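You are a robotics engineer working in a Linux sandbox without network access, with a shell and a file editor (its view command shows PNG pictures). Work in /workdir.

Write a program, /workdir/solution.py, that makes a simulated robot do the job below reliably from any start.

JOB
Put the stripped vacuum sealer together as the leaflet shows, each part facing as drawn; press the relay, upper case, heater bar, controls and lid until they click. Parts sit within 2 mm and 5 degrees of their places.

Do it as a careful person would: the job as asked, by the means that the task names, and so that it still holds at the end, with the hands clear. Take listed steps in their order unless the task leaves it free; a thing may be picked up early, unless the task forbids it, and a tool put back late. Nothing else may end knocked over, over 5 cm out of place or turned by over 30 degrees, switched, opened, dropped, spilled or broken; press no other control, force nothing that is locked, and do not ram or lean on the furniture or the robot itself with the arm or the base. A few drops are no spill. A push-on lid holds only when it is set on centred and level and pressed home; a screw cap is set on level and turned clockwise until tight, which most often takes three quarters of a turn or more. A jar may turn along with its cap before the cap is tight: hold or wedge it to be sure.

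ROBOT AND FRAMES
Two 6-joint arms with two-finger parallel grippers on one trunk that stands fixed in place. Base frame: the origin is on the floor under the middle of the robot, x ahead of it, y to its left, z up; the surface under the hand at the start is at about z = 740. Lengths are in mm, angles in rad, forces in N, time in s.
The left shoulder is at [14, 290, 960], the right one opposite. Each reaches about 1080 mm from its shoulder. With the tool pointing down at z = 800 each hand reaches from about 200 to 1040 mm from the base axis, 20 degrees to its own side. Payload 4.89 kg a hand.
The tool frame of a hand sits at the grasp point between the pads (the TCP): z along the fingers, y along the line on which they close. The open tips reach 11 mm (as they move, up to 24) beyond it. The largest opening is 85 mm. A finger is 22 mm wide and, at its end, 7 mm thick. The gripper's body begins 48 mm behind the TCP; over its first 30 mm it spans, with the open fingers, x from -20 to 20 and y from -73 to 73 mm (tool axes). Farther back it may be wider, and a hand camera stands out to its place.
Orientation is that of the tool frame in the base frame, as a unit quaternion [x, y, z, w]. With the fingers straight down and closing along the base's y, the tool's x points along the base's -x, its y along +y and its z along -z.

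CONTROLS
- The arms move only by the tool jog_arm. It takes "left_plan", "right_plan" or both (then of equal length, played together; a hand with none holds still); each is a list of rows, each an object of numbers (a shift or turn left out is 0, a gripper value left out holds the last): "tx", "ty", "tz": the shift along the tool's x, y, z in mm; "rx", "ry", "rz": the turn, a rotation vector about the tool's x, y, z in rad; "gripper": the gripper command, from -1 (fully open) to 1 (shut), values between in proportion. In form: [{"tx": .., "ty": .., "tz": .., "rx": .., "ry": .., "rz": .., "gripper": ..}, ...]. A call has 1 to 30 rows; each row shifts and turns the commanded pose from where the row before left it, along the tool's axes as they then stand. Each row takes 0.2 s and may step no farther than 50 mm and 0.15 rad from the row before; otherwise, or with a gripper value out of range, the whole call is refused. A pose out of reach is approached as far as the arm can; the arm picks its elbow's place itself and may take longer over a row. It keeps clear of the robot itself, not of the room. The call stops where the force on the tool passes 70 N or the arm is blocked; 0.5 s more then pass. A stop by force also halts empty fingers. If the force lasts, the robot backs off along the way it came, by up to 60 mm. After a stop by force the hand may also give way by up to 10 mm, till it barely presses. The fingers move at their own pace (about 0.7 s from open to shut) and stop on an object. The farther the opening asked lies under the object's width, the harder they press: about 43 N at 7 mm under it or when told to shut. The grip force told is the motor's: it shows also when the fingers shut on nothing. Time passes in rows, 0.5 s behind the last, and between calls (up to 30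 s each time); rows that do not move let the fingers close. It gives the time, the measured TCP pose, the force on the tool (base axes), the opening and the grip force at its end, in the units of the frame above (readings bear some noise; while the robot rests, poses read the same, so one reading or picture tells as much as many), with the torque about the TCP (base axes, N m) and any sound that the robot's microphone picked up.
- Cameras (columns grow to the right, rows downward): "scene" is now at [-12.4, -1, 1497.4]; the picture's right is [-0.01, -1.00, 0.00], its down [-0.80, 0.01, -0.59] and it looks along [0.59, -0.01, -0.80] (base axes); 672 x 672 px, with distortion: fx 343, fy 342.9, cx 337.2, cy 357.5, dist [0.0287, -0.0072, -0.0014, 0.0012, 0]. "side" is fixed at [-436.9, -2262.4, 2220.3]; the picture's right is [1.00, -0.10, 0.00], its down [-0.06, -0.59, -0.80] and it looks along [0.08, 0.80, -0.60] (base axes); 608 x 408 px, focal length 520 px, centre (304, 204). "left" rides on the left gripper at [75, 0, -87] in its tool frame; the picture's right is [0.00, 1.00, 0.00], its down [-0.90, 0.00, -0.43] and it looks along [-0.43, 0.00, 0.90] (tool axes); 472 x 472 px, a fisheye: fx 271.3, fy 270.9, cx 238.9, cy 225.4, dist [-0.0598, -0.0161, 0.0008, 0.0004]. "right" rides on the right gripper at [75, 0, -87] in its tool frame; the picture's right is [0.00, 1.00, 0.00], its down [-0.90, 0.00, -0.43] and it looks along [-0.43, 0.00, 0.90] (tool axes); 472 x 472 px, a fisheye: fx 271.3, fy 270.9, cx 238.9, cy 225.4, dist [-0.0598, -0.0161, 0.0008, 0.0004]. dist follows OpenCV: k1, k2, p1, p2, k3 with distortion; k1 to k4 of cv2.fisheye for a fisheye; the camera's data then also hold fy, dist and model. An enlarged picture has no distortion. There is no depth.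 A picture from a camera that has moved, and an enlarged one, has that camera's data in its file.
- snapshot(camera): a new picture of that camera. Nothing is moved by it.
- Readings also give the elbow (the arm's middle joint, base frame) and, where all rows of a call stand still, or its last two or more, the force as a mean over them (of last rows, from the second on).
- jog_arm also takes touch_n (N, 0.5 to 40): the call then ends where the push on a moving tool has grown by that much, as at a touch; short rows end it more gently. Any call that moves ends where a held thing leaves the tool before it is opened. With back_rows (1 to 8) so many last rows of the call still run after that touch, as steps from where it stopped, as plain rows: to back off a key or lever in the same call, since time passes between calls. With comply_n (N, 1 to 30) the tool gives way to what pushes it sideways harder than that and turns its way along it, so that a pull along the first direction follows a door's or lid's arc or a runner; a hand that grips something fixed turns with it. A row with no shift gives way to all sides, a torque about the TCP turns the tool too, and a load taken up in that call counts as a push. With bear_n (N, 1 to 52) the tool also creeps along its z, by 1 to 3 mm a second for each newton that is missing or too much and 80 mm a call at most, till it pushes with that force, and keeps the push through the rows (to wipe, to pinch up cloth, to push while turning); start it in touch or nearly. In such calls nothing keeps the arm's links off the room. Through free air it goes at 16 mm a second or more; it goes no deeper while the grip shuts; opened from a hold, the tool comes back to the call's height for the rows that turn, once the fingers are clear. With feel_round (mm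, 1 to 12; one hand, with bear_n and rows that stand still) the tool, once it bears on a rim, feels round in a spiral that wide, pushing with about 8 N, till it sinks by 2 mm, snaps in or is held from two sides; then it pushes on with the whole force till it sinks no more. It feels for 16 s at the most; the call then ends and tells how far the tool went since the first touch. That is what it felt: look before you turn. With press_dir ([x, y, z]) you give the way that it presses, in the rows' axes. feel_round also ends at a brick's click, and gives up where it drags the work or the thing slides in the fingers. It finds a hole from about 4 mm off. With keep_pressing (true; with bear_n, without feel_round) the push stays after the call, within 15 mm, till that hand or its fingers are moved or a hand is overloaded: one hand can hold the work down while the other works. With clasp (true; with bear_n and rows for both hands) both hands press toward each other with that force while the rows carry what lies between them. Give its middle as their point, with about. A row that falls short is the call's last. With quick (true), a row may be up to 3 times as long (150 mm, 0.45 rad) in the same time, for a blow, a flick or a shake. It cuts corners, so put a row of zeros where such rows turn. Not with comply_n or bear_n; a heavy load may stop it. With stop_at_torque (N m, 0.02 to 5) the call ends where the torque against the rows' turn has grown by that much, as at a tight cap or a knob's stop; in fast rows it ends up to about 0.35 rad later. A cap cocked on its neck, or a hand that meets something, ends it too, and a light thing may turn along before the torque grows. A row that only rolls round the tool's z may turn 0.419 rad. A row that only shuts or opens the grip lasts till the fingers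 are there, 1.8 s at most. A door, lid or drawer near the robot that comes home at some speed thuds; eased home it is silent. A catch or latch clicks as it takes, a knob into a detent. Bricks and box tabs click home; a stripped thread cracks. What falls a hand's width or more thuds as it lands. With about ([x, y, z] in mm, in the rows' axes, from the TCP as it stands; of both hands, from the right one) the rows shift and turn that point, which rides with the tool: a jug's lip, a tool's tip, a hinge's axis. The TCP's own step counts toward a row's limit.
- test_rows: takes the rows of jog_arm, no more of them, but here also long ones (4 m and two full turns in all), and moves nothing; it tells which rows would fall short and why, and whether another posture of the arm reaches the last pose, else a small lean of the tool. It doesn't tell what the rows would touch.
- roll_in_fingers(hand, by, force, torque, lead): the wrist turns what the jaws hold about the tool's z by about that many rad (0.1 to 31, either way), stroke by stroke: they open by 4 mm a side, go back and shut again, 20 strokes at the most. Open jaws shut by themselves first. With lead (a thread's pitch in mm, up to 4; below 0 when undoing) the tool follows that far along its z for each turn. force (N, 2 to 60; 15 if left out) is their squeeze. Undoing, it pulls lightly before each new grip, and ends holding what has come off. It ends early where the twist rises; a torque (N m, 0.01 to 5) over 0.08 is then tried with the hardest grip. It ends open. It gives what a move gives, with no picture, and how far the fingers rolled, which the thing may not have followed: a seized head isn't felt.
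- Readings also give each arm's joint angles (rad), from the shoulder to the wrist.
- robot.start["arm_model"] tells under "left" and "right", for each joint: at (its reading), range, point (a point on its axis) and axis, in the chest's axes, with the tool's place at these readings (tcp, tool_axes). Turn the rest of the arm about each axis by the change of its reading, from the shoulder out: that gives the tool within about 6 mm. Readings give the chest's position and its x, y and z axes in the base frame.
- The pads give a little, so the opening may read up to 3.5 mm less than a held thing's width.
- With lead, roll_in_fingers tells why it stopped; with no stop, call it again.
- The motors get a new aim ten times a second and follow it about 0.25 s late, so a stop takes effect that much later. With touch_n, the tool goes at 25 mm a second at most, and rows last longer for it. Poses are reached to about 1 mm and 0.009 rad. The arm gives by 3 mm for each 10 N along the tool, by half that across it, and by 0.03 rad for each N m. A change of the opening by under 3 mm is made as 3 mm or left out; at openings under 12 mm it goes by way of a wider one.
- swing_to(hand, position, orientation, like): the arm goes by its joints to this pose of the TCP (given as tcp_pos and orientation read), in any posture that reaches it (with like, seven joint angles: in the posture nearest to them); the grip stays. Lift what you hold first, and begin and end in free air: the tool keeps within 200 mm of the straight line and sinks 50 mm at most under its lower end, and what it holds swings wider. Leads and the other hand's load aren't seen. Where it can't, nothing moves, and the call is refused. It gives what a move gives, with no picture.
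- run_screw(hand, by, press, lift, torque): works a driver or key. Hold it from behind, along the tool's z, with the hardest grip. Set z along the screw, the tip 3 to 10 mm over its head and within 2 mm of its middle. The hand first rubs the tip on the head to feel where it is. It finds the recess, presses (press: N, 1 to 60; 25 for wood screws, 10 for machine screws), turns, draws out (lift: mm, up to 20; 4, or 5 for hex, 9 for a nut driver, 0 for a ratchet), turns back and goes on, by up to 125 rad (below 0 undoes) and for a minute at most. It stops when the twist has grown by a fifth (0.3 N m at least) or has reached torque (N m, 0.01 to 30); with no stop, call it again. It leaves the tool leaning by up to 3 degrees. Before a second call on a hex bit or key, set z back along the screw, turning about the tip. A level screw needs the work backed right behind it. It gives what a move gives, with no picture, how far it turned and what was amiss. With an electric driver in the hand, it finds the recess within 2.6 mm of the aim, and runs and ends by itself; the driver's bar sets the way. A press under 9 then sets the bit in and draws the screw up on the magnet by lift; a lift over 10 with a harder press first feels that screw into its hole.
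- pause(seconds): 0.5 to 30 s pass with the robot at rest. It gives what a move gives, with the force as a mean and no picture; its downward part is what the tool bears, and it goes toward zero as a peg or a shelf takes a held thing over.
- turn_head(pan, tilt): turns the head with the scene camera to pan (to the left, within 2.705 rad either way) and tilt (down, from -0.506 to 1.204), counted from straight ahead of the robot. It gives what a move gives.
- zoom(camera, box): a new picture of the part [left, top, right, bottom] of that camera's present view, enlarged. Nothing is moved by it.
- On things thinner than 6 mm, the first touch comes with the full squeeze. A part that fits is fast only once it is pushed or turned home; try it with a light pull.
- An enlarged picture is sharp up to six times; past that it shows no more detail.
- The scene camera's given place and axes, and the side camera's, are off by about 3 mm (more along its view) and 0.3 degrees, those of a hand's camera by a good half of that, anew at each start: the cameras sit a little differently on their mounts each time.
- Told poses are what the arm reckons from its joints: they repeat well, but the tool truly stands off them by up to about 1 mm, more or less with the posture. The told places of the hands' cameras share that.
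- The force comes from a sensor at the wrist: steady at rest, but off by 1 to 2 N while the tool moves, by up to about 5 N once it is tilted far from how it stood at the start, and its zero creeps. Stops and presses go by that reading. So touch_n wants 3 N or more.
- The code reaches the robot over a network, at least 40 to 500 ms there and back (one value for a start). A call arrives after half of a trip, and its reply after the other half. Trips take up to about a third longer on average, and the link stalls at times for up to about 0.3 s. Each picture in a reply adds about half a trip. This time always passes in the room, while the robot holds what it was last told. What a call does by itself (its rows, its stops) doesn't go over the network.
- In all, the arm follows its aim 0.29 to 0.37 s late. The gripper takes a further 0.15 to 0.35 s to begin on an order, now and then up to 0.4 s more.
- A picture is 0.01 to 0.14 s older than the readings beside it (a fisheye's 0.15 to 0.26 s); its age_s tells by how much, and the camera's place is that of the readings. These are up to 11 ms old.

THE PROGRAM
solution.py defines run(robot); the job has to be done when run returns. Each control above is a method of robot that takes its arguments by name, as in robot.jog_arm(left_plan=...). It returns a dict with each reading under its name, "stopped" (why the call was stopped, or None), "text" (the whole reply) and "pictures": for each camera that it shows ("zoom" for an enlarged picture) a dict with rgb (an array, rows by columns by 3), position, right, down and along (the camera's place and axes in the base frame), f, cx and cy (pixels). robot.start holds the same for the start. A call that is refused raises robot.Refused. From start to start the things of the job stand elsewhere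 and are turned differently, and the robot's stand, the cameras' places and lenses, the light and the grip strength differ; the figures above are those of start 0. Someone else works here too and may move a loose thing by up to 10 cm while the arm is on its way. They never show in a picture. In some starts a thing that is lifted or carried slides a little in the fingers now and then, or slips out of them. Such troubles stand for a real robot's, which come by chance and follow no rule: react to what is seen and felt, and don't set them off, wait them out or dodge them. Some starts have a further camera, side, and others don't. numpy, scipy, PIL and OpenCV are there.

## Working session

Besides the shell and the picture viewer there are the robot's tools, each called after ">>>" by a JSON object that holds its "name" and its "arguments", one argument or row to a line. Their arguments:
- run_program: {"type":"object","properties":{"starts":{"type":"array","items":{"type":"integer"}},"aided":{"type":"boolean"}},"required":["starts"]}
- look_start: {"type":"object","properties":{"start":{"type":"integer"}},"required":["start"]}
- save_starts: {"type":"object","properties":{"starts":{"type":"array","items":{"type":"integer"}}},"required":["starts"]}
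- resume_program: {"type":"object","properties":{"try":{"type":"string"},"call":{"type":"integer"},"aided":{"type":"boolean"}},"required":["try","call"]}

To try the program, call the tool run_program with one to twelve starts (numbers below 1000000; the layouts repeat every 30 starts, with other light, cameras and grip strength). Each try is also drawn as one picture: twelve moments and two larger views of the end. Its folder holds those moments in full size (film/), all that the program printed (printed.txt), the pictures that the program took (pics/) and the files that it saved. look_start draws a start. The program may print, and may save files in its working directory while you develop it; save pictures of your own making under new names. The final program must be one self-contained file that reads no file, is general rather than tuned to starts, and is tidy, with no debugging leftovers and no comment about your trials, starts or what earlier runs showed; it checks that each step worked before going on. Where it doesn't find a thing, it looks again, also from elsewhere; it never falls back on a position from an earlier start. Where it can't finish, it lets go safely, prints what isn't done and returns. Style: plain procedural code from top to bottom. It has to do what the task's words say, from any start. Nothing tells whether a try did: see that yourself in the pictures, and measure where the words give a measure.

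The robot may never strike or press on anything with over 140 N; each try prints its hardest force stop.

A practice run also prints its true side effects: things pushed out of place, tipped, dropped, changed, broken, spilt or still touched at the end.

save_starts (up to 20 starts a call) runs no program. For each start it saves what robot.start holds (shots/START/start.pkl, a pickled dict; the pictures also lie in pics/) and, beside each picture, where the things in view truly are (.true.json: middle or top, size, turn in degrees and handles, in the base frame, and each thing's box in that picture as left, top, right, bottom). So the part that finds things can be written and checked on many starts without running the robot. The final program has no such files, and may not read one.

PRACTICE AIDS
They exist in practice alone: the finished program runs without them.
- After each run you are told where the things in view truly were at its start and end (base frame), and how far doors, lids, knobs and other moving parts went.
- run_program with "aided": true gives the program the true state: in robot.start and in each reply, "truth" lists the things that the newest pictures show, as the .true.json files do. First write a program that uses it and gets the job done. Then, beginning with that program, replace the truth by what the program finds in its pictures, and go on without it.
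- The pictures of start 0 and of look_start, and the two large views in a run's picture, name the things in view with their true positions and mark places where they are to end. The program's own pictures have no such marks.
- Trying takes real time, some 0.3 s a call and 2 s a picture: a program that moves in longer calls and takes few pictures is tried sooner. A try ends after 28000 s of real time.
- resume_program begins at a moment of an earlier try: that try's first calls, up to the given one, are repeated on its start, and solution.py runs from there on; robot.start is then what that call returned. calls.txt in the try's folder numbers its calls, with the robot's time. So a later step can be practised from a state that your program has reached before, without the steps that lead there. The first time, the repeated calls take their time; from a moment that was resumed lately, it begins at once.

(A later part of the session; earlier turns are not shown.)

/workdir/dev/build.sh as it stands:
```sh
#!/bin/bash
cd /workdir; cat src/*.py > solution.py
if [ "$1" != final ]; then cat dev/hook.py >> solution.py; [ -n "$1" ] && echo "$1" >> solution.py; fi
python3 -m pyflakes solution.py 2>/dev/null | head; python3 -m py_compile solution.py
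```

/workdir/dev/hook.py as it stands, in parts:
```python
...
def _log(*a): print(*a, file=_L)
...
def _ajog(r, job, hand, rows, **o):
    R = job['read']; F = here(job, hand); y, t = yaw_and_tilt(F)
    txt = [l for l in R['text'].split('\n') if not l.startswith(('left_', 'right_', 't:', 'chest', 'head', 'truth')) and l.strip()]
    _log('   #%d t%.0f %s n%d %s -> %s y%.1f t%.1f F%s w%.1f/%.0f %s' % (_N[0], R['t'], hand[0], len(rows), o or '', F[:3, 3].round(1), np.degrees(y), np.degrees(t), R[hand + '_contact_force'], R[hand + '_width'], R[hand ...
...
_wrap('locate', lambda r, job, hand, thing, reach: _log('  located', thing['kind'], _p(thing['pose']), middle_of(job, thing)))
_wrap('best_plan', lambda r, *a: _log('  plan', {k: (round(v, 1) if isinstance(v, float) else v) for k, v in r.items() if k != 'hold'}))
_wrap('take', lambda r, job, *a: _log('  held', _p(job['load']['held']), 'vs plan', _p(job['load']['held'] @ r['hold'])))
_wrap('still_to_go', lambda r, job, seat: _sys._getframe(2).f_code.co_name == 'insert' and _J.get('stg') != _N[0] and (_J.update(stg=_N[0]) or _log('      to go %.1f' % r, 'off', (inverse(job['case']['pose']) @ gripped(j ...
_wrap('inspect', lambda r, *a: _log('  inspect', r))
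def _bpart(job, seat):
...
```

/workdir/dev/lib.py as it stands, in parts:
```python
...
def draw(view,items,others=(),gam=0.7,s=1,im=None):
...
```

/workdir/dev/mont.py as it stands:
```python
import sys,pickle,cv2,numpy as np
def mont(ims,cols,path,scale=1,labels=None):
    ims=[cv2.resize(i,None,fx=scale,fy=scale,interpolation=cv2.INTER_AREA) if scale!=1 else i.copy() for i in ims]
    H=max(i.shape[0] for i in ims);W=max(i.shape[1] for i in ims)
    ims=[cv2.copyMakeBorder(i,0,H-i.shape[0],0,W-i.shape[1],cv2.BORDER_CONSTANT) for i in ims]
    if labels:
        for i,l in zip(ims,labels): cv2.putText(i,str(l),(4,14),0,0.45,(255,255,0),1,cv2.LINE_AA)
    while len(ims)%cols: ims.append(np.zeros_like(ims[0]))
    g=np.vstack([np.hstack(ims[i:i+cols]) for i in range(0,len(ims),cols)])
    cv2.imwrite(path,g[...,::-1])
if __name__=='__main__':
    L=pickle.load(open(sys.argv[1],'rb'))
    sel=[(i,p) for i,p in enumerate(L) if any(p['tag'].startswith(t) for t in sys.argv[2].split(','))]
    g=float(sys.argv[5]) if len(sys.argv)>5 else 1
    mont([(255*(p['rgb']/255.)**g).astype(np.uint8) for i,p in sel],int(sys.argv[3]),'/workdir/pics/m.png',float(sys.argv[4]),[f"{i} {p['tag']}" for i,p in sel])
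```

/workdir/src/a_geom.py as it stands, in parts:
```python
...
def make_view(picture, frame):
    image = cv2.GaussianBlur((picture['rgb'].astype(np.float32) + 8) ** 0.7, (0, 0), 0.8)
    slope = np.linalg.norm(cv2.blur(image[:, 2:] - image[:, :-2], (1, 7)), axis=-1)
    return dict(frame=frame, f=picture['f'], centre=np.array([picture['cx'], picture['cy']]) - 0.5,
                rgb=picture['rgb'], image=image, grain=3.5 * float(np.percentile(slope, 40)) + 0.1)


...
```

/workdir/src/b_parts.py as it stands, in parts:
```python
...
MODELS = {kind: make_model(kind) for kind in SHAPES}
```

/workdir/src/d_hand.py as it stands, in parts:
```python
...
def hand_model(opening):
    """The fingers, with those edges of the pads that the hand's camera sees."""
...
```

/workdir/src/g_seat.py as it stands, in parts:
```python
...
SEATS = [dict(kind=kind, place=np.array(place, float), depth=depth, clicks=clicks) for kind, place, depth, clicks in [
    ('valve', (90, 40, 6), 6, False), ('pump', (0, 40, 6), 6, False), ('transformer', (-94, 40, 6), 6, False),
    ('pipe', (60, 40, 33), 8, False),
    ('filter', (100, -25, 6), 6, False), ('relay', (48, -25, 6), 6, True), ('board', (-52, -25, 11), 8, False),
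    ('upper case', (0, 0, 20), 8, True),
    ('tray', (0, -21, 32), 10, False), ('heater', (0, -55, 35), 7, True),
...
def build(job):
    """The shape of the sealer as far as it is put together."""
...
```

>>> {"name": "run_program", "arguments": {
  "starts": [0]
}}

```text
start 0: the program ran to its end; ended at 5 s after 3 calls; force stops 0; side effects: none; picture: runs/008_start0/film.png
truly, at the start (base frame, mm): lower case middle [542.0, -50.0, 754.0], turned -173.0 degrees; transformer middle [463.0, -365.0, 759.0], turned -179.0 degrees; small pump middle [618.0, -453.0, 757.0], turned -41.0 degrees; air valve middle [508.0, -288.0, 757.0], turned -26.0 degrees; air filter middle [579.0, -276.0, 750.0], turned 5.0 degrees; air pipe middle [823.0, -459.0, 748.0], turned 33.0 degrees; control board middle [760.0, -324.0, 748.0], turned -89.0 degrees; drip tray middle [644.0, 440.0, 747.0], turned 27.0 degrees; oblong gasket middle [779.0, 247.0, 746.0], turned 173.0 degrees; relay middle [700.0, -324.0, 747.0], turned 82.0 degrees; upper case middle [796.0, -44.0, 766.0], turned -89.0 degrees; heater bar middle [632.0, 316.0, 746.0], turned -6.0 degrees; lid catch middle [665.0, -286.0, 746.0], turned 93.0 degrees; lid catch middle [745.0, -414.0, 746.0], turned 51.0 degrees; green key top middle [894.0, -340.0, 747.0], turned 78.0 degrees; orange key top middle [886.0, -403.0, 747.0], turned 154.0 degrees
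truly, at the end (base frame, mm): lower case middle [542.0, -50.0, 754.0], turned -173.0 degrees; transformer middle [463.0, -365.0, 759.0], turned -179.0 degrees; small pump middle [618.0, -453.0, 757.0], turned -41.0 degrees; air valve middle [508.0, -288.0, 757.0], turned -26.0 degrees; air filter middle [579.0, -276.0, 750.0], turned 5.0 degrees; air pipe middle [823.0, -459.0, 748.0], turned 33.0 degrees; control board middle [760.0, -324.0, 748.0], turned -89.0 degrees; drip tray middle [644.0, 440.0, 747.0], turned 27.0 degrees; oblong gasket middle [779.0, 247.0, 746.0], turned 173.0 degrees; relay middle [700.0, -324.0, 747.0], turned 82.0 degrees; upper case middle [796.0, -44.0, 766.0], turned -89.0 degrees; heater bar middle [632.0, 316.0, 746.0], turned -6.0 degrees; lid catch middle [665.0, -286.0, 746.0], turned 93.0 degrees; lid catch middle [745.0, -414.0, 746.0], turned 51.0 degrees; green key top middle [894.0, -340.0, 747.0], turned 78.0 degrees; orange key top middle [886.0, -403.0, 747.0], turned 154.0 degrees
Traceback (most recent call last):
  File "solution.py", line 1480, in run
    _run(_Rob(robot))
    ~~~~^^^^^^^^^^^^^
  File "solution.py", line 1404, in run
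    job = begin(robot)
  File "solution.py", line 1397, in begin
    calibrate(job, hand)
    ~~~~~~~~~^^^^^^^^^^^
  File "solution.py", line 1426, in g
    r = f(*a, **k)
  File "solution.py", line 774, in calibrate
    views = [look(job, hand, carry(tool, model['points'][s * model['points'][:, 1] > 0]), 5) for s in (-1, 1)]
             ~~~~^^^^^^^^^^^^^^^^^^^^^^^^^^^^^^^^^^^^^^^^^^^^^^^^^^^^^^^^^^^^^^^^^^^^^^^^^^^
  File "solution.py", line 1426, in g
    r = f(*a, **k)
  File "solution.py", line 757, in look
    spread = np.vstack([points + margin * way for way in ((1, 0, 0), (-1, 0, 0), (0, 1, 0), (0, -1, 0))])
                        ~~~~~~~^~~~~~~~~~~~~~
ValueError: operands could not be broadcast together with shapes (187,3) (15,)
```

```bash
cd /workdir; sed -i 's/for way in ((1, 0, 0), (-1, 0, 0), (0, 1, 0), (0, -1, 0))\])/for way in np.array([(1, 0, 0), (-1, 0, 0), (0, 1, 0), (0, -1, 0)])])/' src/d_hand.py
cat > dev/upto.py <<'E'
_fp=fit_part
fit_part=lambda job,seat: len(job['done'])<UPTO and _fp(job,seat)
E
dev/build.sh "UPTO=3
$(cat dev/upto.py)"; cat runs/008_start0/log.txt | head
```

```text
   #2 t5 l n12  -> [ 469.1  330.  1219.8] y-0.0 t0.0 F[0.1, -0.7, 0.1] w70.4/0 left joints allow a turn about the tool's z of: [2.793, -3.142]
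Traceback (most recent call last):
  File "solution.py", line 1480, in run
    _run(_Rob(robot))
    ~~~~^^^^^^^^^^^^^
  File "solution.py", line 1404, in run
    job = begin(robot)
  File "solution.py", line 1397, in begin
    calibrate(job, hand)
    ~~~~~~~~~^^^^^^^^^^^
```

>>> {"name": "run_program", "arguments": {
  "starts": [0]
}}

```text
start 0: the program ran to its end; ended at 155 s after 73 calls; force stops 0; side effects: none; picture: runs/009_start0/film.png
truly, at the start (base frame, mm): lower case middle [542.0, -50.0, 754.0], turned -173.0 degrees; transformer middle [463.0, -365.0, 759.0], turned -179.0 degrees; small pump middle [618.0, -453.0, 757.0], turned -41.0 degrees; air valve middle [508.0, -288.0, 757.0], turned -26.0 degrees; air filter middle [579.0, -276.0, 750.0], turned 5.0 degrees; air pipe middle [823.0, -459.0, 748.0], turned 33.0 degrees; control board middle [760.0, -324.0, 748.0], turned -89.0 degrees; drip tray middle [644.0, 440.0, 747.0], turned 27.0 degrees; oblong gasket middle [779.0, 247.0, 746.0], turned 173.0 degrees; relay middle [700.0, -324.0, 747.0], turned 82.0 degrees; upper case middle [796.0, -44.0, 766.0], turned -89.0 degrees; heater bar middle [632.0, 316.0, 746.0], turned -6.0 degrees; lid catch middle [665.0, -286.0, 746.0], turned 93.0 degrees; lid catch middle [745.0, -414.0, 746.0], turned 51.0 degrees; green key top middle [894.0, -340.0, 747.0], turned 78.0 degrees; orange key top middle [886.0, -403.0, 747.0], turned 154.0 degrees
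truly, at the end (base frame, mm): lower case middle [542.0, -50.0, 754.0], turned -173.0 degrees; transformer middle [639.0, -78.0, 765.0], turned -173.0 degrees; small pump middle [547.0, -90.0, 763.0], turned -173.0 degrees; air valve middle [458.0, -101.0, 763.0], turned 7.0 degrees; air filter middle [579.0, -276.0, 750.0], turned 5.0 degrees; air pipe middle [823.0, -459.0, 748.0], turned 33.0 degrees; control board middle [760.0, -324.0, 748.0], turned -89.0 degrees; drip tray middle [644.0, 440.0, 747.0], turned 27.0 degrees; oblong gasket middle [779.0, 247.0, 746.0], turned 173.0 degrees; relay middle [700.0, -324.0, 747.0], turned 82.0 degrees; upper case middle [796.0, -44.0, 766.0], turned -89.0 degrees; heater bar middle [632.0, 316.0, 746.0], turned -6.0 degrees; lid catch middle [665.0, -286.0, 746.0], turned 93.0 degrees; lid catch middle [745.0, -414.0, 746.0], turned 51.0 degrees; green key top middle [894.0, -340.0, 747.0], turned 78.0 degrees; orange key top middle [886.0, -403.0, 747.0], turned 154.0 degrees
Not fitted: pipe, filter, relay, board, upper case, tray, heater, gasket, knob, catch, catch, blue key, orange key, green key, display, lid
```

```bash
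cd /workdir; cat runs/009_start0/log.txt | cut -c1-420
```

```text
   #2 t5 l n12  -> [ 469.1  330.2 1219.8] y-0.0 t0.0 F[0.1, -0.7, 0.2] w70.4/0 left joints allow a turn about the tool's z of: [2.793, -3.142]
 calibrate left True [76.9 -0.6 -86.0 | -25.6 -0.0 90.0] [-0.03 -0.02]
   #6 t10 r n9  -> [ 469.8 -329.5 1220. ] y-0.0 t0.0 F[0.3, -0.2, -0.7] w70.4/0 right joints allow a turn about the tool's z of: [3.142, -2.793]
 calibrate right True [74.7 0.0 -87.5 | -25.5 0.1 90.0] [-0.01 -0.02]
 survey () lower case 0.54 [545. -52.]; valve 0.72 [ 512. -290.]; pump 0.41 [ 626. -457.]; transformer 0.45 [ 468. -367.]; pipe 0.71 [ 831. -461.]; filter 0.39 [ 583. -277.]; relay 0.75 [ 706. -325.]; board 0.68 [ 766. -324.]; upper case 0.51 [798. -44.]; tray 0.65 [645. 441.]; heater 0.44 [626. 318.]; gasket 0.60 [781. 249.]; knob 0.54 [ 639. -231.]; catch 0.61 [ 670. -287.]; catch 0.46 [ 752. -415.]; blue key 0.57 
== valve (call 18, 62 s real)
   #19 t49 l n13  -> [ 419.9  660.2 1029.9] y-0.0 t-0.0 F[0.9, 0.1, -0.3] w70.4/0 left joints allow a turn about the tool's z of: [2.094, -3.84]
   #20 t53 r n17  -> [544.9 -52.7 923.8] y96.6 t0.2 F[-0.1, 0.0, 0.8] w70.4/0 right joints allow a turn about the tool's z of: [4.189, -1.745]
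     sightings v5 ['0.47', '0.37', '0.37', '0.33', '0.23', '0.22']
     fit v5 <genexpr> built m0.65 d[0.1 -0.9 0.1 | 0.0 0.0 0.4]
  located lower case [542.0 -49.8 738.5 | 0.0 0.0 -173.0] [542.02 -49.81 752.46]
  plan {'cost': np.float64(0.8), 'hand': 'right', 'span': 18, 'opening': 32, 'purpose': 'seat'}
   #22 t61 r n21  -> [ 509.6 -286.8  835.6] y-26.2 t0.0 F[0.8, -0.3, -0.2] w70.4/0 right joints allow a turn about the tool's z of: [2.443, -3.491]
     sightings v6 ['0.59', '0.16']
     fit v7 <genexpr> valve m0.73 d[-0.0 -0.0 0.0 | 0.0 0.0 0.0]
  located valve [507.9 -288.7 740.1 | 0.0 -0.0 154.1] [ 507.86 -288.73  757.56]
  plan {'cost': np.float64(0.7), 'hand': 'right', 'span': 18, 'opening': 32, 'purpose': 'seat'}
   #25 t64 r n4  -> [ 507.8 -289.1  819. ] y-25.7 t0.0 F[0.5, -0.2, 0.2] w31.9/0 right joints allow a turn about the tool's z of: [2.618, -3.491]
   #26 t66 r n10 {'touch_n': 8} -> [ 507.6 -289.3  779.3] y-25.7 t0.0 F[0.3, -0.2, -0.2] w32.5/0 right joints allow a turn about the tool's z of: [2.618, -3.491]
   #27 t68 r n1  -> [ 507.6 -289.3  779.4] y-25.7 t0.0 F[0.4, -0.1, 0.1] w18.0/36 right joints allow a turn about the tool's z of: [2.618, -3.491]
     fit v8 take valve m0.59 d[0.3 -0.1 0.0 | -0.1 0.1 0.5]
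  held [-0.3 0.0 39.3 | -179.9 0.0 -0.5] vs plan [-0.3 0.1 0.1 | 0.1 0.0 -0.5]
   #29 t71 r n8  -> [ 456.9 -100.1  817.4] y6.7 t-0.0 F[0.2, -0.2, 0.3] w18.0/36 right joints allow a turn about the tool's z of: [2.618, -3.316]
     fit v9 refit_case built m0.69 d[0.6 0.1 0.7 | 0.0 0.0 0.1]
   #31 t75 r n10 {'touch_n': 6} -> [ 457.5 -100.8  797. ] y6.7 t-0.0 F[0.8, 0.2, -0.4] w18.0/36 right joints allow a turn about the tool's z of: [2.618, -3.316]
     fit v10 refit_load valve m0.64 d[-0.0 -0.0 0.1 | 0.0 -0.0 -0.0]
     fit v10 refit_case built m0.53 d[-0.6 0.2 0.1 | -0.0 0.0 0.3]
   #33 t76 r n1  -> [ 458.6 -100.8  797. ] y7.2 t-0.0 F[0.5, 0.0, -0.2] w18.0/35 right joints allow a turn about the tool's z of: [2.618, -3.316]
      to go 11.7 off [-0.95  0.03]
   #34 t81 r n17 {'touch_n': 10} -> [ 458.2 -100.8  785.5] y7.2 t-0.0 F[0.6, -0.2, 0.9] w18.0/35 right joints allow a turn about the tool's z of: [2.618, -3.316] | stopped in row 17 (right hand): the force on the tool changed by as much as was asked; the commanded pose now lies on the row's line, as far along as the tool got
      to go 0.2 off [-0.55 -0.02]
   #35 t82 r n1  -> [ 458.2 -100.8  785.5] y7.2 t-0.0 F[0.7, 0.0, 1.0] w18.0/36 right joints allow a turn about the tool's z of: [2.618, -3.316]
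   #36 t84 r n1  -> [ 458.2 -100.8  785.5] y7.2 t-0.0 F[0.7, 0.0, 0.6] w26.0/0 right joints allow a turn about the tool's z of: [2.618, -3.316]
   #37 t86 r n3  -> [ 458.2 -100.9  820.5] y7.2 t-0.0 F[-0.1, 0.1, -0.9] w26.0/0 right joints allow a turn about the tool's z of: [2.618, -3.316]
     fit v11 refit_case built m0.47 d[0.2 -0.1 0.1 | -0.0 0.0 0.0]
     fit v11 <genexpr> valve m0.84 d[0.2 0.1 1.1 | -0.0 -0.5 -0.1]
     fit v11 <genexpr> valve m0.75 d[0.4 0.1 -1.9 | 0.1 -1.0 -0.1]
     fit v11 <genexpr> valve m0.45 d[-0.3 0.0 -1.4 | -0.6 2.0 -0.1]
  inspect (0.8447507251668626, array([-0.17, -0.08,  1.1 ]), array([ 0.  ,  0.01, -0.  ]))
== pump (call 38, 83 s real)
  plan {'cost': np.float64(6.1), 'hand': 'right', 'span': 27.6, 'opening': 41.6, 'purpose': 'seat'}
   #39 t92 r n22  -> [ 639.4 -468.6  850.6] y138.9 t-0.2 F[0.3, 0.5, -0.4] w70.4/0 right joints allow a turn about the tool's z of: [5.76, -0.175]
     sightings v12 ['0.40', '0.18', '0.15']
     fit v13 <genexpr> pump m0.62 d[0.1 -0.1 -0.1 | 0.0 -0.0 -0.1]
  located pump [617.6 -453.2 739.5 | 0.0 -0.0 -41.5] [ 617.55 -453.19  757.04]
  plan {'cost': np.float64(3.1), 'hand': 'right', 'span': 27.6, 'opening': 41.6, 'purpose': 'seat'}
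   #42 t94 r n4  -> [ 634.  -468.   820.3] y138.5 t-0.0 F[0.8, -0.9, -0.2] w41.2/0 right joints allow a turn about the tool's z of: [5.76, -0.175]
   #43 t98 r n11 {'touch_n': 8} -> [ 634.1 -468.   780.7] y138.5 t-0.0 F[0.9, -0.4, -0.4] w41.2/0 right joints allow a turn about the tool's z of: [5.76, -0.175]
   #44 t99 r n1  -> [ 634.  -468.   780.8] y138.5 t-0.0 F[0.8, -0.5, -0.4] w27.9/42 right joints allow a turn about the tool's z of: [5.76, -0.175]
     fit v14 take pump m0.61 d[-0.2 0.1 0.0 | 0.0 0.1 0.0]
  held [-22.3 0.0 41.2 | 180.0 -0.0 -0.0] vs plan [-0.3 0.0 0.5 | -0.0 -0.0 -0.0]
   #46 t105 r n22  -> [524.9 -91.9 833.7] y7.8 t0.2 F[1.0, -0.1, -1.0] w27.9/42 right joints allow a turn about the tool's z of: [2.793, -3.316]
     fit v15 refit_case built m0.71 d[-0.2 -0.2 0.0 | -0.0 0.0 -0.2]
   #48 t109 r n14 {'touch_n': 6} -> [524.9 -92.2 798. ] y7.3 t0.2 F[0.6, -0.1, -0.5] w27.9/41 right joints allow a turn about the tool's z of: [2.793, -3.316]
     fit v16 refit_load pump m0.63 d[0.0 -0.0 0.1 | 0.0 -0.0 0.0]
     fit v16 refit_case built m0.60 d[0.3 -0.3 0.2 | -0.0 -0.0 -0.0]
   #50 t111 r n1  -> [524.9 -93.1 797.5] y7.3 t0.2 F[0.6, 0.1, -1.0] w27.9/42 right joints allow a turn about the tool's z of: [2.793, -3.316]
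      to go 10.2 off [0.54 0.33]
   #51 t115 r n15 {'touch_n': 10} -> [525.1 -93.  786.7] y7.3 t0.0 F[-0.2, -0.2, 4.2] w27.9/42 right joints allow a turn about the tool's z of: [2.793, -3.316]
      to go -0.5 off [0.17 0.35]
   #52 t116 r n1  -> [525.1 -92.9 786.7] y7.3 t0.0 F[-0.2, 0.1, 4.4] w27.9/42 right joints allow a turn about the tool's z of: [2.793, -3.316]
   #53 t118 r n1  -> [525.1 -92.9 786.7] y7.3 t0.0 F[0.5, 0.3, -0.4] w36.0/0 right joints allow a turn about the tool's z of: [2.793, -3.316]
   #54 t120 r n3  -> [525.  -92.8 819.4] y7.3 t0.0 F[0.5, 0.2, -1.3] w36.0/0 right joints allow a turn about the tool's z of: [2.793, -3.316]
     fit v17 refit_case built m0.62 d[-0.3 0.2 0.2 | -0.0 -0.0 0.1]
     fit v17 <genexpr> pump m0.65 d[-0.1 -0.1 0.2 | 0.6 -0.3 0.1]
     fit v17 <genexpr> pump m0.55 d[0.3 0.5 -0.5 | 1.8 -0.3 -0.3]
     fit v17 <genexpr> pump m0.56 d[0.6 0.6 -1.4 | 1.8 -1.0 0.1]
  inspect (0.6486442860893136, array([0.14, 0.05, 0.24]), array([-0.01,  0.01,  0.  ]))
== transformer (call 55, 97 s real)
  plan {'cost': np.float64(0.9), 'hand': 'right', 'span': 35.6, 'opening': 49.6, 'purpose': 'seat'}
   #56 t123 r n11  -> [ 465.3 -365.2  839.4] y1.5 t0.0 F[0.2, 0.0, -0.4] w70.1/0 right joints allow a turn about the tool's z of: [3.142, -2.793]
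     sightings v18 ['0.36']
     fit v19 <genexpr> transformer m0.61 d[-0.1 -0.0 0.2 | -0.0 0.0 -0.0]
  located transformer [463.7 -365.4 740.6 | -0.0 0.0 1.3] [ 463.69 -365.41  759.58]
  plan {'cost': np.float64(0.9), 'hand': 'right', 'span': 35.6, 'opening': 49.6, 'purpose': 'seat'}
   #59 t126 r n4  -> [ 463.3 -364.9  820.3] y1.5 t0.0 F[1.0, -0.2, -0.1] w49.9/0 right joints allow a turn about the tool's z of: [3.142, -2.793]
   #60 t129 r n10 {'touch_n': 8} -> [ 463.8 -366.2  780.3] y1.5 t0.0 F[0.4, 0.8, 0.3] w49.9/0 right joints allow a turn about the tool's z of: [3.142, -2.793]
   #61 t131 r n1  -> [ 463.7 -366.2  780.3] y1.5 t0.0 F[0.0, 0.8, 0.5] w36.0/40 right joints allow a turn about the tool's z of: [3.142, -2.793]
     fit v20 take transformer m0.62 d[-0.1 0.1 0.0 | 0.0 -0.2 0.0]
  held [0.1 0.1 39.7 | 180.0 0.2 180.0] vs plan [0.2 0.1 -0.3 | 0.0 -0.2 -0.0]
   #63 t134 r n12  -> [639.7 -78.  832.7] y7.3 t0.4 F[0.5, 0.3, -3.1] w36.0/40 right joints allow a turn about the tool's z of: [2.793, -3.142]
     fit v21 refit_case built m0.68 d[0.0 -0.3 0.1 | 0.0 -0.0 0.0]
   #65 t139 r n15 {'touch_n': 6} -> [641.4 -78.  796.3] y7.3 t0.4 F[0.6, -0.3, -2.5] w36.0/40 right joints allow a turn about the tool's z of: [2.793, -3.142]
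     fit v22 refit_load transformer m0.62 d[-0.0 -0.0 -0.1 | 0.0 -0.0 0.0]
     fit v22 refit_case built m0.57 d[-1.0 -0.3 0.1 | -0.0 -0.0 0.2]
   #67 t141 r n1  -> [639.6 -77.9 796.4] y7.3 t0.4 F[0.6, -0.4, -2.8] w36.0/40 right joints allow a turn about the tool's z of: [2.793, -3.142]
      to go 10.7 off [ 0.16 -0.14]
   #68 t145 r n16 {'touch_n': 10} -> [639.4 -78.  786.4] y7.3 t0.1 F[1.0, 0.6, -1.5] w36.0/40 right joints allow a turn about the tool's z of: [2.793, -3.142] | stopped in row 16 (right hand): the force on the tool changed by as much as was asked; the commanded pose now lies on the row's line, as far along as the tool got
      to go 0.7 off [0.22 0.02]
   #69 t146 r n1  -> [639.4 -78.  786.4] y7.3 t0.1 F[0.5, 0.3, -1.9] w36.0/40 right joints allow a turn about the tool's z of: [2.793, -3.142]
   #70 t148 r n1  -> [639.4 -78.  786.4] y7.3 t0.1 F[0.6, 0.7, 0.7] w43.1/0 right joints allow a turn about the tool's z of: [2.793, -3.142]
   #71 t150 r n3  -> [638.8 -78.  821.3] y7.3 t0.1 F[0.9, 0.7, -0.1] w43.7/0 right joints allow a turn about the tool's z of: [2.793, -3.142]
     fit v23 refit_case built m0.54 d[0.0 0.2 0.3 | -0.0 -0.0 -0.1]
     fit v23 <genexpr> transformer m0.64 d[-0.1 0.2 1.0 | 0.3 -0.3 0.0]
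     fit v23 <genexpr> transformer m0.61 d[0.3 0.1 -1.4 | 0.2 -0.5 0.1]
     fit v23 <genexpr> transformer m0.41 d[0.4 0.1 -2.4 | 0.0 0.0 -0.0]
  inspect (0.6381451171385639, array([-0.09,  0.17,  1.04]), array([ 0.  , -0.01,  0.  ]))
   #73 t155 r n19  -> [ 421.4 -659.5 1030.2] y0.1 t-0.0 F[0.6, -0.1, -0.6] w70.4/0 right joints allow a turn about the tool's z of: [3.84, -2.094]
end 110 s real, 73 calls, 24 views
```

```bash
cd /workdir; python3 - <<'E'
p='dev/hook.py';s=open(p).read()
s=s.replace("and l.strip()]","and l.strip() and 'joints allow' not in l]\n    txt = ['TOUCH' + l[14:18] if 'changed by as much' in l else l for l in txt]")
s=s.replace("(round(v, 1) if isinstance(v, float) else v)","(round(float(v), 1) if isinstance(v, float) else v)")
s=s.replace("_log('  plan', {k:","_log('  plan', *{k:").replace("if k != 'hold'}))","if k != 'hold'}.values()))")
s=s.replace("_log('  inspect', r)","_log('  inspect %.2f' % r[0], r[1], np.degrees(r[2]))")
open(p,'w').write(s)
E
dev/build.sh
```

```text
(no output)
```

>>> {"name": "run_program", "arguments": {
  "starts": [0]
}}

```text
start 0: the program ran to its end; ended at 944 s after 367 calls; force stops 0; side effects: none; picture: runs/010_start0/film.png
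truly, at the start (base frame, mm): lower case middle [542.0, -50.0, 754.0], turned -173.0 degrees; transformer middle [463.0, -365.0, 759.0], turned -179.0 degrees; small pump middle [618.0, -453.0, 757.0], turned -41.0 degrees; air valve middle [508.0, -288.0, 757.0], turned -26.0 degrees; air filter middle [579.0, -276.0, 750.0], turned 5.0 degrees; air pipe middle [823.0, -459.0, 748.0], turned 33.0 degrees; control board middle [760.0, -324.0, 748.0], turned -89.0 degrees; drip tray middle [644.0, 440.0, 747.0], turned 27.0 degrees; oblong gasket middle [779.0, 247.0, 746.0], turned 173.0 degrees; relay middle [700.0, -324.0, 747.0], turned 82.0 degrees; upper case middle [796.0, -44.0, 766.0], turned -89.0 degrees; heater bar middle [632.0, 316.0, 746.0], turned -6.0 degrees; lid catch middle [665.0, -286.0, 746.0], turned 93.0 degrees; lid catch middle [745.0, -414.0, 746.0], turned 51.0 degrees; green key top middle [894.0, -340.0, 747.0], turned 78.0 degrees; orange key top middle [886.0, -403.0, 747.0], turned 154.0 degrees
truly, at the end (base frame, mm): lower case middle [542.0, -50.0, 754.0], turned -173.0 degrees; transformer middle [640.0, -77.0, 765.0], turned -172.0 degrees; small pump middle [548.0, -89.0, 763.0], turned -173.0 degrees; air valve middle [458.0, -100.0, 763.0], turned 7.0 degrees; air filter middle [440.0, -37.0, 756.0], turned 12.0 degrees; air pipe middle [488.0, -96.0, 781.0], turned 6.0 degrees; control board middle [591.0, -18.0, 759.0], turned 8.0 degrees; drip tray middle [536.0, -29.0, 783.0], turned 7.0 degrees; oblong gasket middle [779.0, 247.0, 746.0], turned 173.0 degrees; relay middle [491.0, -31.0, 756.0], turned -173.0 degrees; upper case middle [542.0, -50.0, 786.0], turned -173.0 degrees; heater bar middle [535.0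, 5.0, 780.0], turned 7.0 degrees; lid catch middle [665.0, -286.0, 746.0], turned 93.0 degrees; lid catch middle [745.0, -414.0, 746.0], turned 51.0 degrees; green key top middle [894.0, -340.0, 747.0], turned 78.0 degrees; orange key top middle [886.0, -403.0, 747.0], turned 154.0 degrees
the fingers missed the tray; trying again
the tray is not where it was seen; trying again
the left hand did not arrive (out of reach); trying again
the right hand did not arrive (out of reach); trying again
the heater is not where it was seen; trying again
the right hand did not arrive (out of reach); trying again
the right hand did not arrive (out of reach); trying again
the heater is not where it was seen; trying again
the right hand did not arrive (out of reach); trying again
the heater is not where it was seen; trying again
the right hand did not arrive (stopped in row 10 (right hand): the force on the tool changed by as much as was asked; the commanded pose now lies on the row's line, as far along as the tool got); trying again
the right hand did not arrive (stopped in row 8 (right hand): the force on the tool changed by as much as was asked; the commanded pose now lies on the row's line, as far along as the tool got); trying again
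the heater is not where it was seen; trying again
Not fitted: heater, gasket, knob, catch, catch, blue key, orange key, green key, display, lid
```

```bash
cd /workdir; grep -E "^==|HITCH|inspect|to go|plan|click|sound|TOUCH|stopped|^end|Error" runs/010_start0/log.txt | grep -v "vs plan" | sed -n '16,200p' | cut -c1-200
```

```text
  plan 0.9 right 35.6 49.6 seat
      to go 11.0 off [ 0.22 -0.1 ]
   #68 t144 r n16 {'touch_n': 10} -> [640.6 -78.  790.9] y7.7 t0.5 F[-2.1, -0.3, -0.9] w36.0/40 TOUCH 12 
      to go 5.2 off [ 0.8  -0.17]
      to go 10.0 off [ 0.27 -0.02]
   #72 t152 r n15 {'touch_n': 10} -> [640.3 -77.6 786.3] y7.8 t0.2 F[0.5, -0.5, -2.0] w36.0/40 TOUCH 15 
      to go 0.6 off [ 0.52 -0.57]
  inspect 0.63 [-0.25  0.14  1.41] [-0.01 -0.19  0.13]
== pipe (call 76, 119 s real)
  plan 1.1 right 10 24 seat
  plan 1.1 right 10 24 seat
      to go 12.8 off [ 0.21 -0.02]
      to go -0.0 off [-0.28 -0.17]
  inspect 0.88 [ 0.1  -0.04  0.55] [-0.14  0.13 -1.05]
== filter (call 93, 133 s real)
  plan 1.4 right 18 32 seat
  plan 1.5 right 18 32 seat
      to go 10.5 off [0.08 0.1 ]
      to go -0.6 off [-0.25 -0.16]
  inspect 0.87 [0.1  0.15 0.1 ] [-0.24 -0.54  0.07]
== relay (call 110, 148 s real)
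  plan 3.9 right 20.0 34.0 turn
  plan 0.6 right 20.0 34.0 turn
   #119 t239 r n18 {'touch_n': 4} -> [ 604.  -373.4  767.9] y-7.7 t-35.6 F[1.2, -1.7, 1.8] w20.1/38 TOUCH 18 
  plan 2.6 right 20 34 seat
  plan 2.6 right 20 34 seat
      to go 11.4 off [0.43 0.26]
      to go 0.9 off [ 0.07 -0.2 ]
  inspect 0.90 [0.07 0.4  0.48] [ 0.13 -0.1  -0.31]
   #142 t287 r n25 {'touch_n': 34} -> [491.2 -30.9 789.9] y96.6 t-0.2 F[0.2, -0.7, 1.5] w0.0/35 TOUCH 25 
  inspect 0.90 [0.08 0.44 0.38] [ 0.35 -0.24 -0.28]
== board (call 145, 184 s real)
  plan 3.0 right 24 38 seat
  plan 3.0 right 24 38 seat
      to go 11.8 off [0.2  0.39]
      to go 0.2 off [-0.44 -0.03]
  inspect 0.84 [-0.19  0.    0.19] [-0.28 -0.08  0.44]
== upper case (call 162, 201 s real)
  plan 2.9 right 51 65 seat
  plan 2.9 right 51 65 seat
      to go 13.6 off [-0.31  0.2 ]
   #175 t352 r n19 {'touch_n': 10} -> [548.  -90.1 809. ] y7.3 t0.3 F[-0.2, 0.9, -2.3] w51.1/42 TOUCH 18 
      to go 3.1 off [-0.43  0.21]
   #176 t356 r n18 {'touch_n': 34} -> [547.5 -90.  807.4] y7.3 t0.1 F[-1.0, 2.0, -1.5] w50.8/42 heard: snap | TOUCH 18 
  inspect 0.90 [0.09 0.05 0.63] [0.34 0.12 0.03]
   #183 t371 r n25 {'touch_n': 34} -> [547.6 -90.4 826.9] y7.2 t-0.1 F[0.2, -0.5, 1.3] w0.0/31 TOUCH 25 
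  inspect 0.89 [ 0.16 -0.15  0.59] [ 0.22 -0.    0.04]
== tray (call 186, 237 s real)
  plan 3.5 left 16 30 seat
  plan 3.5 left 16 30 seat
 HITCH the fingers missed the tray
  plan 33.5 left 16 30 seat
 HITCH the tray is not where it was seen
  plan 3.5 left 16 30 seat
  plan 3.5 left 16 30 seat
      to go 14.9 off [ 0.26 -0.4 ]
   #223 t455 l n20 {'touch_n': 10} -> [540.3 -28.4 807.9] y7.1 t0.5 F[1.5, -1.4, 1.8] w16.1/40 TOUCH 19 
      to go 3.7 off [ 0.16 -0.01]
   #224 t460 l n19 {'touch_n': 34} -> [540.7 -28.9 807.5] y7.1 t-0.1 F[0.9, -1.3, 1.8] w16.1/40 TOUCH 19 
  inspect 0.83 [-0.35  0.62  4.79] [0.43 1.66 0.07]
== heater (call 228, 284 s real)
  plan 2.7 left 10 24 seat
  plan 2.7 left 10 24 seat
      to go 12.7 off [-0.22 -0.14]
   #240 t491 l n18 {'touch_n': 10} -> [536.3   5.2 808.2] y7.0 t-0.0 F[1.2, -1.2, 1.0] w9.9/43 TOUCH 18 
      to go 0.8 off [-0.22 -0.47]
  inspect 0.90 [-0.12 -0.07  1.83] [0.87 0.66 0.08]
 HITCH the left hand did not arrive (out of reach)
  plan 406.5 right 10 24 seat
 HITCH the right hand did not arrive (out of reach)
  plan 410.4 left 10 24 seat
 HITCH the heater is not where it was seen
 HITCH the right hand did not arrive (out of reach)
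  plan 79.8 right 12.1 19.1 fetch
 HITCH the right hand did not arrive (out of reach)
  plan 109.8 right 12.1 19.1 fetch
 HITCH the heater is not where it was seen
 HITCH the right hand did not arrive (out of reach)
  plan 74.3 right 12.1 26.1 fetch
 HITCH the heater is not where it was seen
  plan 75.1 right 12.1 19.1 fetch
  plan 120.7 right 12.1 26.1 fetch
   #325 t790 r n11 {'touch_n': 8} -> [ 732.3 -527.5  781.3] y0.3 t22.8 F[1.3, 1.8, 1.1] w26.4/0 TOUCH 10 
 HITCH the right hand did not arrive (stopped in row 10 (right hand): the force on the tool changed by as much as was asked; the commanded pose now lies on the row's line, as far along as the tool got
  plan 148.0 right 12.1 19.1 fetch
  plan 148.0 right 12.1 19.1 fetch
   #330 t801 r n10 {'touch_n': 8} -> [ 723.7 -528.1  786.7] y-0.1 t-0.2 F[-0.3, -0.4, 0.2] w18.9/0 TOUCH 8 (
 HITCH the right hand did not arrive (stopped in row 8 (right hand): the force on the tool changed by as much as was asked; the commanded pose now lies on the row's line, as far along as the tool got)
  plan 149.2 right 12.1 19.1 fetch
 HITCH the heater is not where it was seen
end 749 s real, 367 calls, 89 views
```

```bash
cd /workdir; L=runs/010_start0/log.txt; grep -n -i heard $L | cut -c1-200; sed -n '/^== relay/,/^== board/p' $L | grep -A14 "to go 11" | cut -c1-170;  sed -n '/^== tray/,/^== heater/p' $L | head -24| cut -c1-170; sed -n '/^== heater/,$p' $L | grep -A16 "to go 12" | cut -c1-200
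```

```text
201:   #135 t272 r n16 {'touch_n': 34} -> [491.3 -30.5 779.6] y96.6 t-0.1 F[-9.2, -6.5, 41.4] w20.1/39 heard: snap
270:   #176 t356 r n18 {'touch_n': 34} -> [547.5 -90.  807.4] y7.3 t0.1 F[-1.0, 2.0, -1.5] w50.8/42 heard: snap | TOUCH 18 
367:   #241 t495 l n16 {'touch_n': 34} -> [536.1   5.3 806.7] y7.0 t-0.3 F[-5.1, 3.7, 29.8] w9.9/43 heard: snap
      to go 11.4 off [0.43 0.26]
   #134 t268 r n16 {'touch_n': 10} -> [491.2 -30.5 781.1] y96.6 t-0.1 F[-1.3, -1.4, 9.7] w20.1/40 
      to go 0.9 off [ 0.07 -0.2 ]
   #135 t272 r n16 {'touch_n': 34} -> [491.3 -30.5 779.6] y96.6 t-0.1 F[-9.2, -6.5, 41.4] w20.1/39 heard: snap
   #136 t274 r n1  -> [491.2 -30.5 779.6] y96.6 t-0.2 F[-0.4, -2.3, 14.8] w20.1/39 
   #137 t276 r n1  -> [491.2 -30.5 779.6] y96.6 t-0.2 F[0.3, -0.1, 0.7] w27.6/0 
   #138 t278 r n3  -> [490.1 -30.8 808.9] y96.6 t-0.2 F[0.5, 0.3, -1.6] w27.6/0 
     fit v45 refit_case built m0.72 d[-0.2 0.2 -0.1 | -0.0 -0.0 0.3]
     fit v45 <genexpr> relay m0.90 d[-0.0 -0.4 0.5 | -0.1 0.1 -0.3]
     fit v45 <genexpr> relay m0.74 d[-0.3 1.0 -1.6 | 4.3 1.1 -0.2]
     fit v45 <genexpr> relay m0.46 d[0.1 -0.4 -1.7 | -1.5 -0.9 -0.1]
  inspect 0.90 [0.07 0.4  0.48] [ 0.13 -0.1  -0.31]
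   #140 t280 r n3  -> [491.9 -30.9 814.7] y96.6 t-0.2 F[0.5, -0.7, -1.0] w0.0/35 
   #141 t281 r n1  -> [490.9 -30.7 800.1] y96.6 t-0.2 F[0.2, -0.8, -0.3] w0.0/35 
   #142 t287 r n25 {'touch_n': 34} -> [491.2 -30.9 789.9] y96.6 t-0.2 F[0.2, -0.7, 1.5] w0.0/35 TOUCH 25 
== tray (call 186, 237 s real)
  plan 3.5 left 16 30 seat
   #187 t380 r n18  -> [ 420.3 -658.1 1035.3] y-0.0 t-0.2 F[0.1, 0.3, -0.7] w70.4/0 
   #188 t383 l n13  -> [643.5 443.4 871.8] y27.0 t-0.2 F[0.8, -1.2, -0.1] w70.4/0 
     sightings v59 ['0.81', '0.29', '0.28']
     fit v59 <genexpr> tray m0.92 d[0.0 0.0 -0.0 | -0.0 -0.0 0.0]
  located tray [646.6 441.5 739.5 | 0.0 0.0 26.8] [646.57 441.52 746.54]
  plan 3.5 left 16 30 seat
   #190 t386 l n5  -> [646.6 441.8 811.6] y27.0 t-0.2 F[0.5, -1.5, 0.3] w30.4/0 
   #191 t389 l n10 {'touch_n': 8} -> [646.3 441.7 771.8] y27.0 t-0.2 F[1.2, -0.2, 0.0] w30.4/0 
   #192 t390 l n1  -> [646.3 441.7 771.8] y27.0 t-0.2 F[1.2, -0.2, 0.3] w6.8/0 
   #193 t392 l n1  -> [646.3 441.7 771.8] y27.0 t-0.2 F[1.1, -0.2, 0.2] w29.4/0 
 HITCH the fingers missed the tray
   #194 t394 l n3  -> [646.6 441.8 889.5] y27.0 t-0.4 F[1.2, -0.4, -0.6] w29.4/0 
  plan 33.5 left 16 30 seat
   #195 t396 l n5  -> [646.2 441.5 870.8] y27.0 t-0.2 F[1.6, 0.1, 0.8] w69.8/0 
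     sightings v60 ['0.02', '0.02', '0.02', '0.02', '0.02', '0.02']
 HITCH the tray is not where it was seen
   #197 t398 l n1  -> [646.4 441.7 890. ] y27.0 t-0.4 F[0.7, -0.4, -0.5] w69.8/0 
   #198 t402 l n13  -> [ 469.4  329.5 1219.8] y-0.1 t-0.2 F[1.3, -0.4, -0.3] w69.8/0 
   #199 t405 r n13  -> [ 469.8 -328.  1217.5] y-0.0 t-0.2 F[0.5, 0.1, -1.0] w70.4/0 
 survey ('high',) lower case 0.60 [546. -47.]; tray 0.84 [734. 422.]; heater 0.43 [623. 321.]; gasket 0.60 [779. 251.]; knob 0.52 [ 636. -229.]; catch 0.60 [ 668. -285.];
   #208 t416 l n13  -> [ 419.5  659.7 1030.2] y-0.1 t-0.2 F[0.2, -0.8, -0.6] w69.8/0 
   #209 t420 r n18  -> [546.8 -50.1 943.2] y97.4 t0.4 F[-0.4, -0.5, -0.4] w70.4/0 
      to go 12.7 off [-0.22 -0.14]
   #240 t491 l n18 {'touch_n': 10} -> [536.3   5.2 808.2] y7.0 t-0.0 F[1.2, -1.2, 1.0] w9.9/43 TOUCH 18 
      to go 0.8 off [-0.22 -0.47]
   #241 t495 l n16 {'touch_n': 34} -> [536.1   5.3 806.7] y7.0 t-0.3 F[-5.1, 3.7, 29.8] w9.9/43 heard: snap
   #242 t496 l n1  -> [536.1   5.3 806.7] y7.0 t-0.3 F[-1.1, 0.5, 11.9] w9.9/43 
   #243 t498 l n1  -> [536.1   5.3 806.7] y7.0 t-0.3 F[1.4, -1.0, 0.2] w18.0/0 
   #244 t500 l n3  -> [536.1   4.9 836.6] y7.0 t-0.3 F[1.1, -1.2, -0.6] w18.0/0 
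     fit v72 refit_case built m0.72 d[0.1 -0.0 0.6 | -0.0 -0.0 0.1]
     fit v72 <genexpr> heater m0.90 d[-0.0 0.1 0.3 | -0.9 0.2 0.1]
     fit v72 <genexpr> heater m0.90 d[0.1 0.1 -1.2 | -0.8 -0.8 0.1]
     fit v72 <genexpr> heater m0.88 d[0.4 0.1 -0.7 | -0.6 -3.0 0.1]
  inspect 0.90 [-0.12 -0.07  1.83] [0.87 0.66 0.08]
   #246 t502 l n3  -> [536.1   4.9 836.5] y7.0 t-0.3 F[1.1, -1.1, -0.7] w0.0/34 
   #247 t503 l n1  -> [535.3   5.  820.3] y7.0 t-0.3 F[1.9, -1.1, 0.1] w0.0/34 
   #248 t509 l n24 {'touch_n': 34} -> [535.1   4.9 810.1] y7.0 t-0.2 F[-5.1, 3.9, 30.7] w0.0/33 
   #249 t510 l n1  -> [535.3   4.9 822.1] y7.0 t-0.2 F[1.4, -0.5, -0.4] w0.0/34 
 HITCH the left hand did not arrive (out of reach)
```

View /workdir/runs/010_start0/film.png

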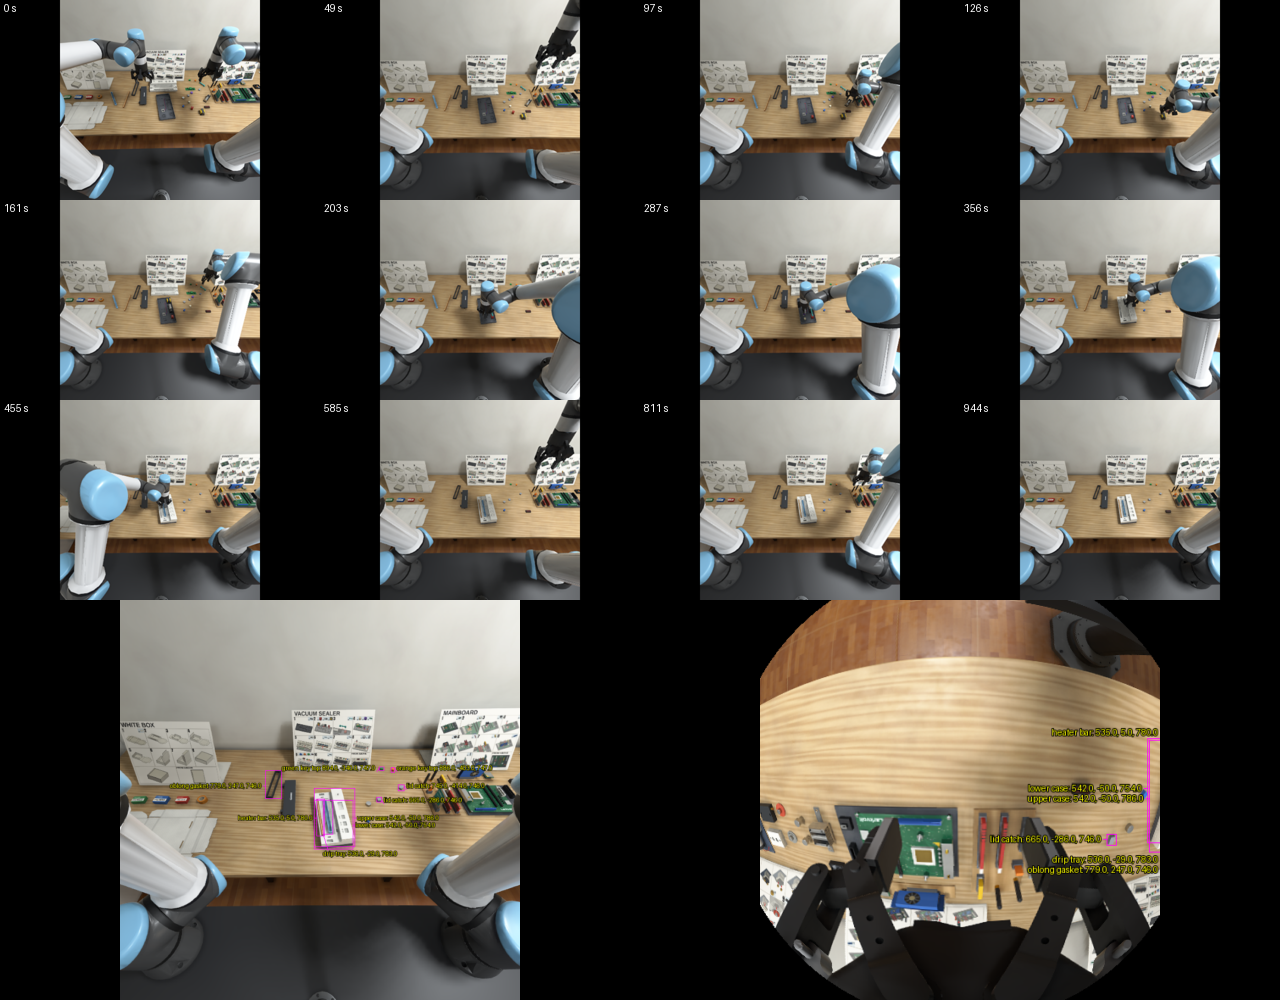

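```bash
cd /workdir; cat > dev/v.py <<'E'
from lib import *
import sys
def load(run):
    d=glob.glob(f'/workdir/runs/{run}*')[0]
    return pickle.load(open(d+'/log.pkl','rb'))
def built(n):
    j=dict(done=SEATS[:n]);build(j);return j['built']
def view_of(e):
    rgb=cv2.imdecode(e['jpg'],1)
    return dict(make_view(dict(rgb=rgb,f=e['f'],cx=e['centre'][0]+.5,cy=e['centre'][1]+.5),e['frame']))
def show(e,over=True,s=1,gam=0.7):
    v=view_of(e);last={}
    for nm,f0,f1,m,who in e['fits']:
        if nm not in last or who!=last[nm][2] or m>last[nm][1]: last[nm]=(f1,m,who)
    items=[(built(e['done']) if nm=='built' else hand_model(e['width']) if nm=='hand' else MODELS[nm],f) for nm,(f,m,w) in last.items()]
    if 'things' in e: items=[(built(e['done']) if k=='lower case' else MODELS[k],f) for k,f in e['things']]
    im=draw(v,[],s=s,gam=gam)
    if over:
        for i,it in enumerate(items):
            oth=([(hand_model(e['width']),e['tool'])] if 'tool' in e else [])+[o for j,o in enumerate(items) if j!=i and 'tool' in e]
            draw(v,[it],oth,s=s,im=im)
    return im
if __name__=='__main__':
    V=load(sys.argv[1])['views']
    if len(sys.argv)==2: print(' '.join('%d:%s'%(e['id'],e['tag']) for e in V))
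    else:
        ids=sys.argv[2].split(',');s=float(sys.argv[4]) if len(sys.argv)>4 else 1
        mont([show(V[int(i.rstrip('r'))],not i.endswith('r'),s) for i in ids],int(sys.argv[3]),'/workdir/pics/m.png',1,['%s %s'%(i,V[int(i.rstrip('r'))]['tag']) for i in ids])
E
python3 dev/v.py 010 | cut -c700-1900; python3 dev/v.py 010 53r,53,65r,65,67r,67 3 1.3
```

```text
elay 42:take:relay 43:bring_over:relay 44:line_up:relay 45:inspect:relay 46:inspect:relay 47:locate:board 48:locate:board 49:take:board 50:bring_over:board 51:line_up:board 52:inspect:board 53:locate:upper case 54:take:upper case 55:bring_over:upper case 56:line_up:upper case 57:inspect:upper case 58:inspect:upper case 59:locate:tray 60:locate:tray 61:survey:tray 62:locate:tray 63:locate:tray 64:take:tray 65:bring_over:tray 66:line_up:tray 67:inspect:tray 68:locate:heater 69:take:heater 70:bring_over:heater 71:line_up:heater 72:inspect:heater 73:locate:heater 74:survey:heater 75:locate:heater 76:locate:heater 77:survey:heater 78:locate:heater 79:locate:heater 80:survey:heater 81:survey:heater 82:locate:heater 83:locate:heater 84:locate:heater 85:locate:heater 86:survey:heater 87:survey:heater 88:survey:heater
```

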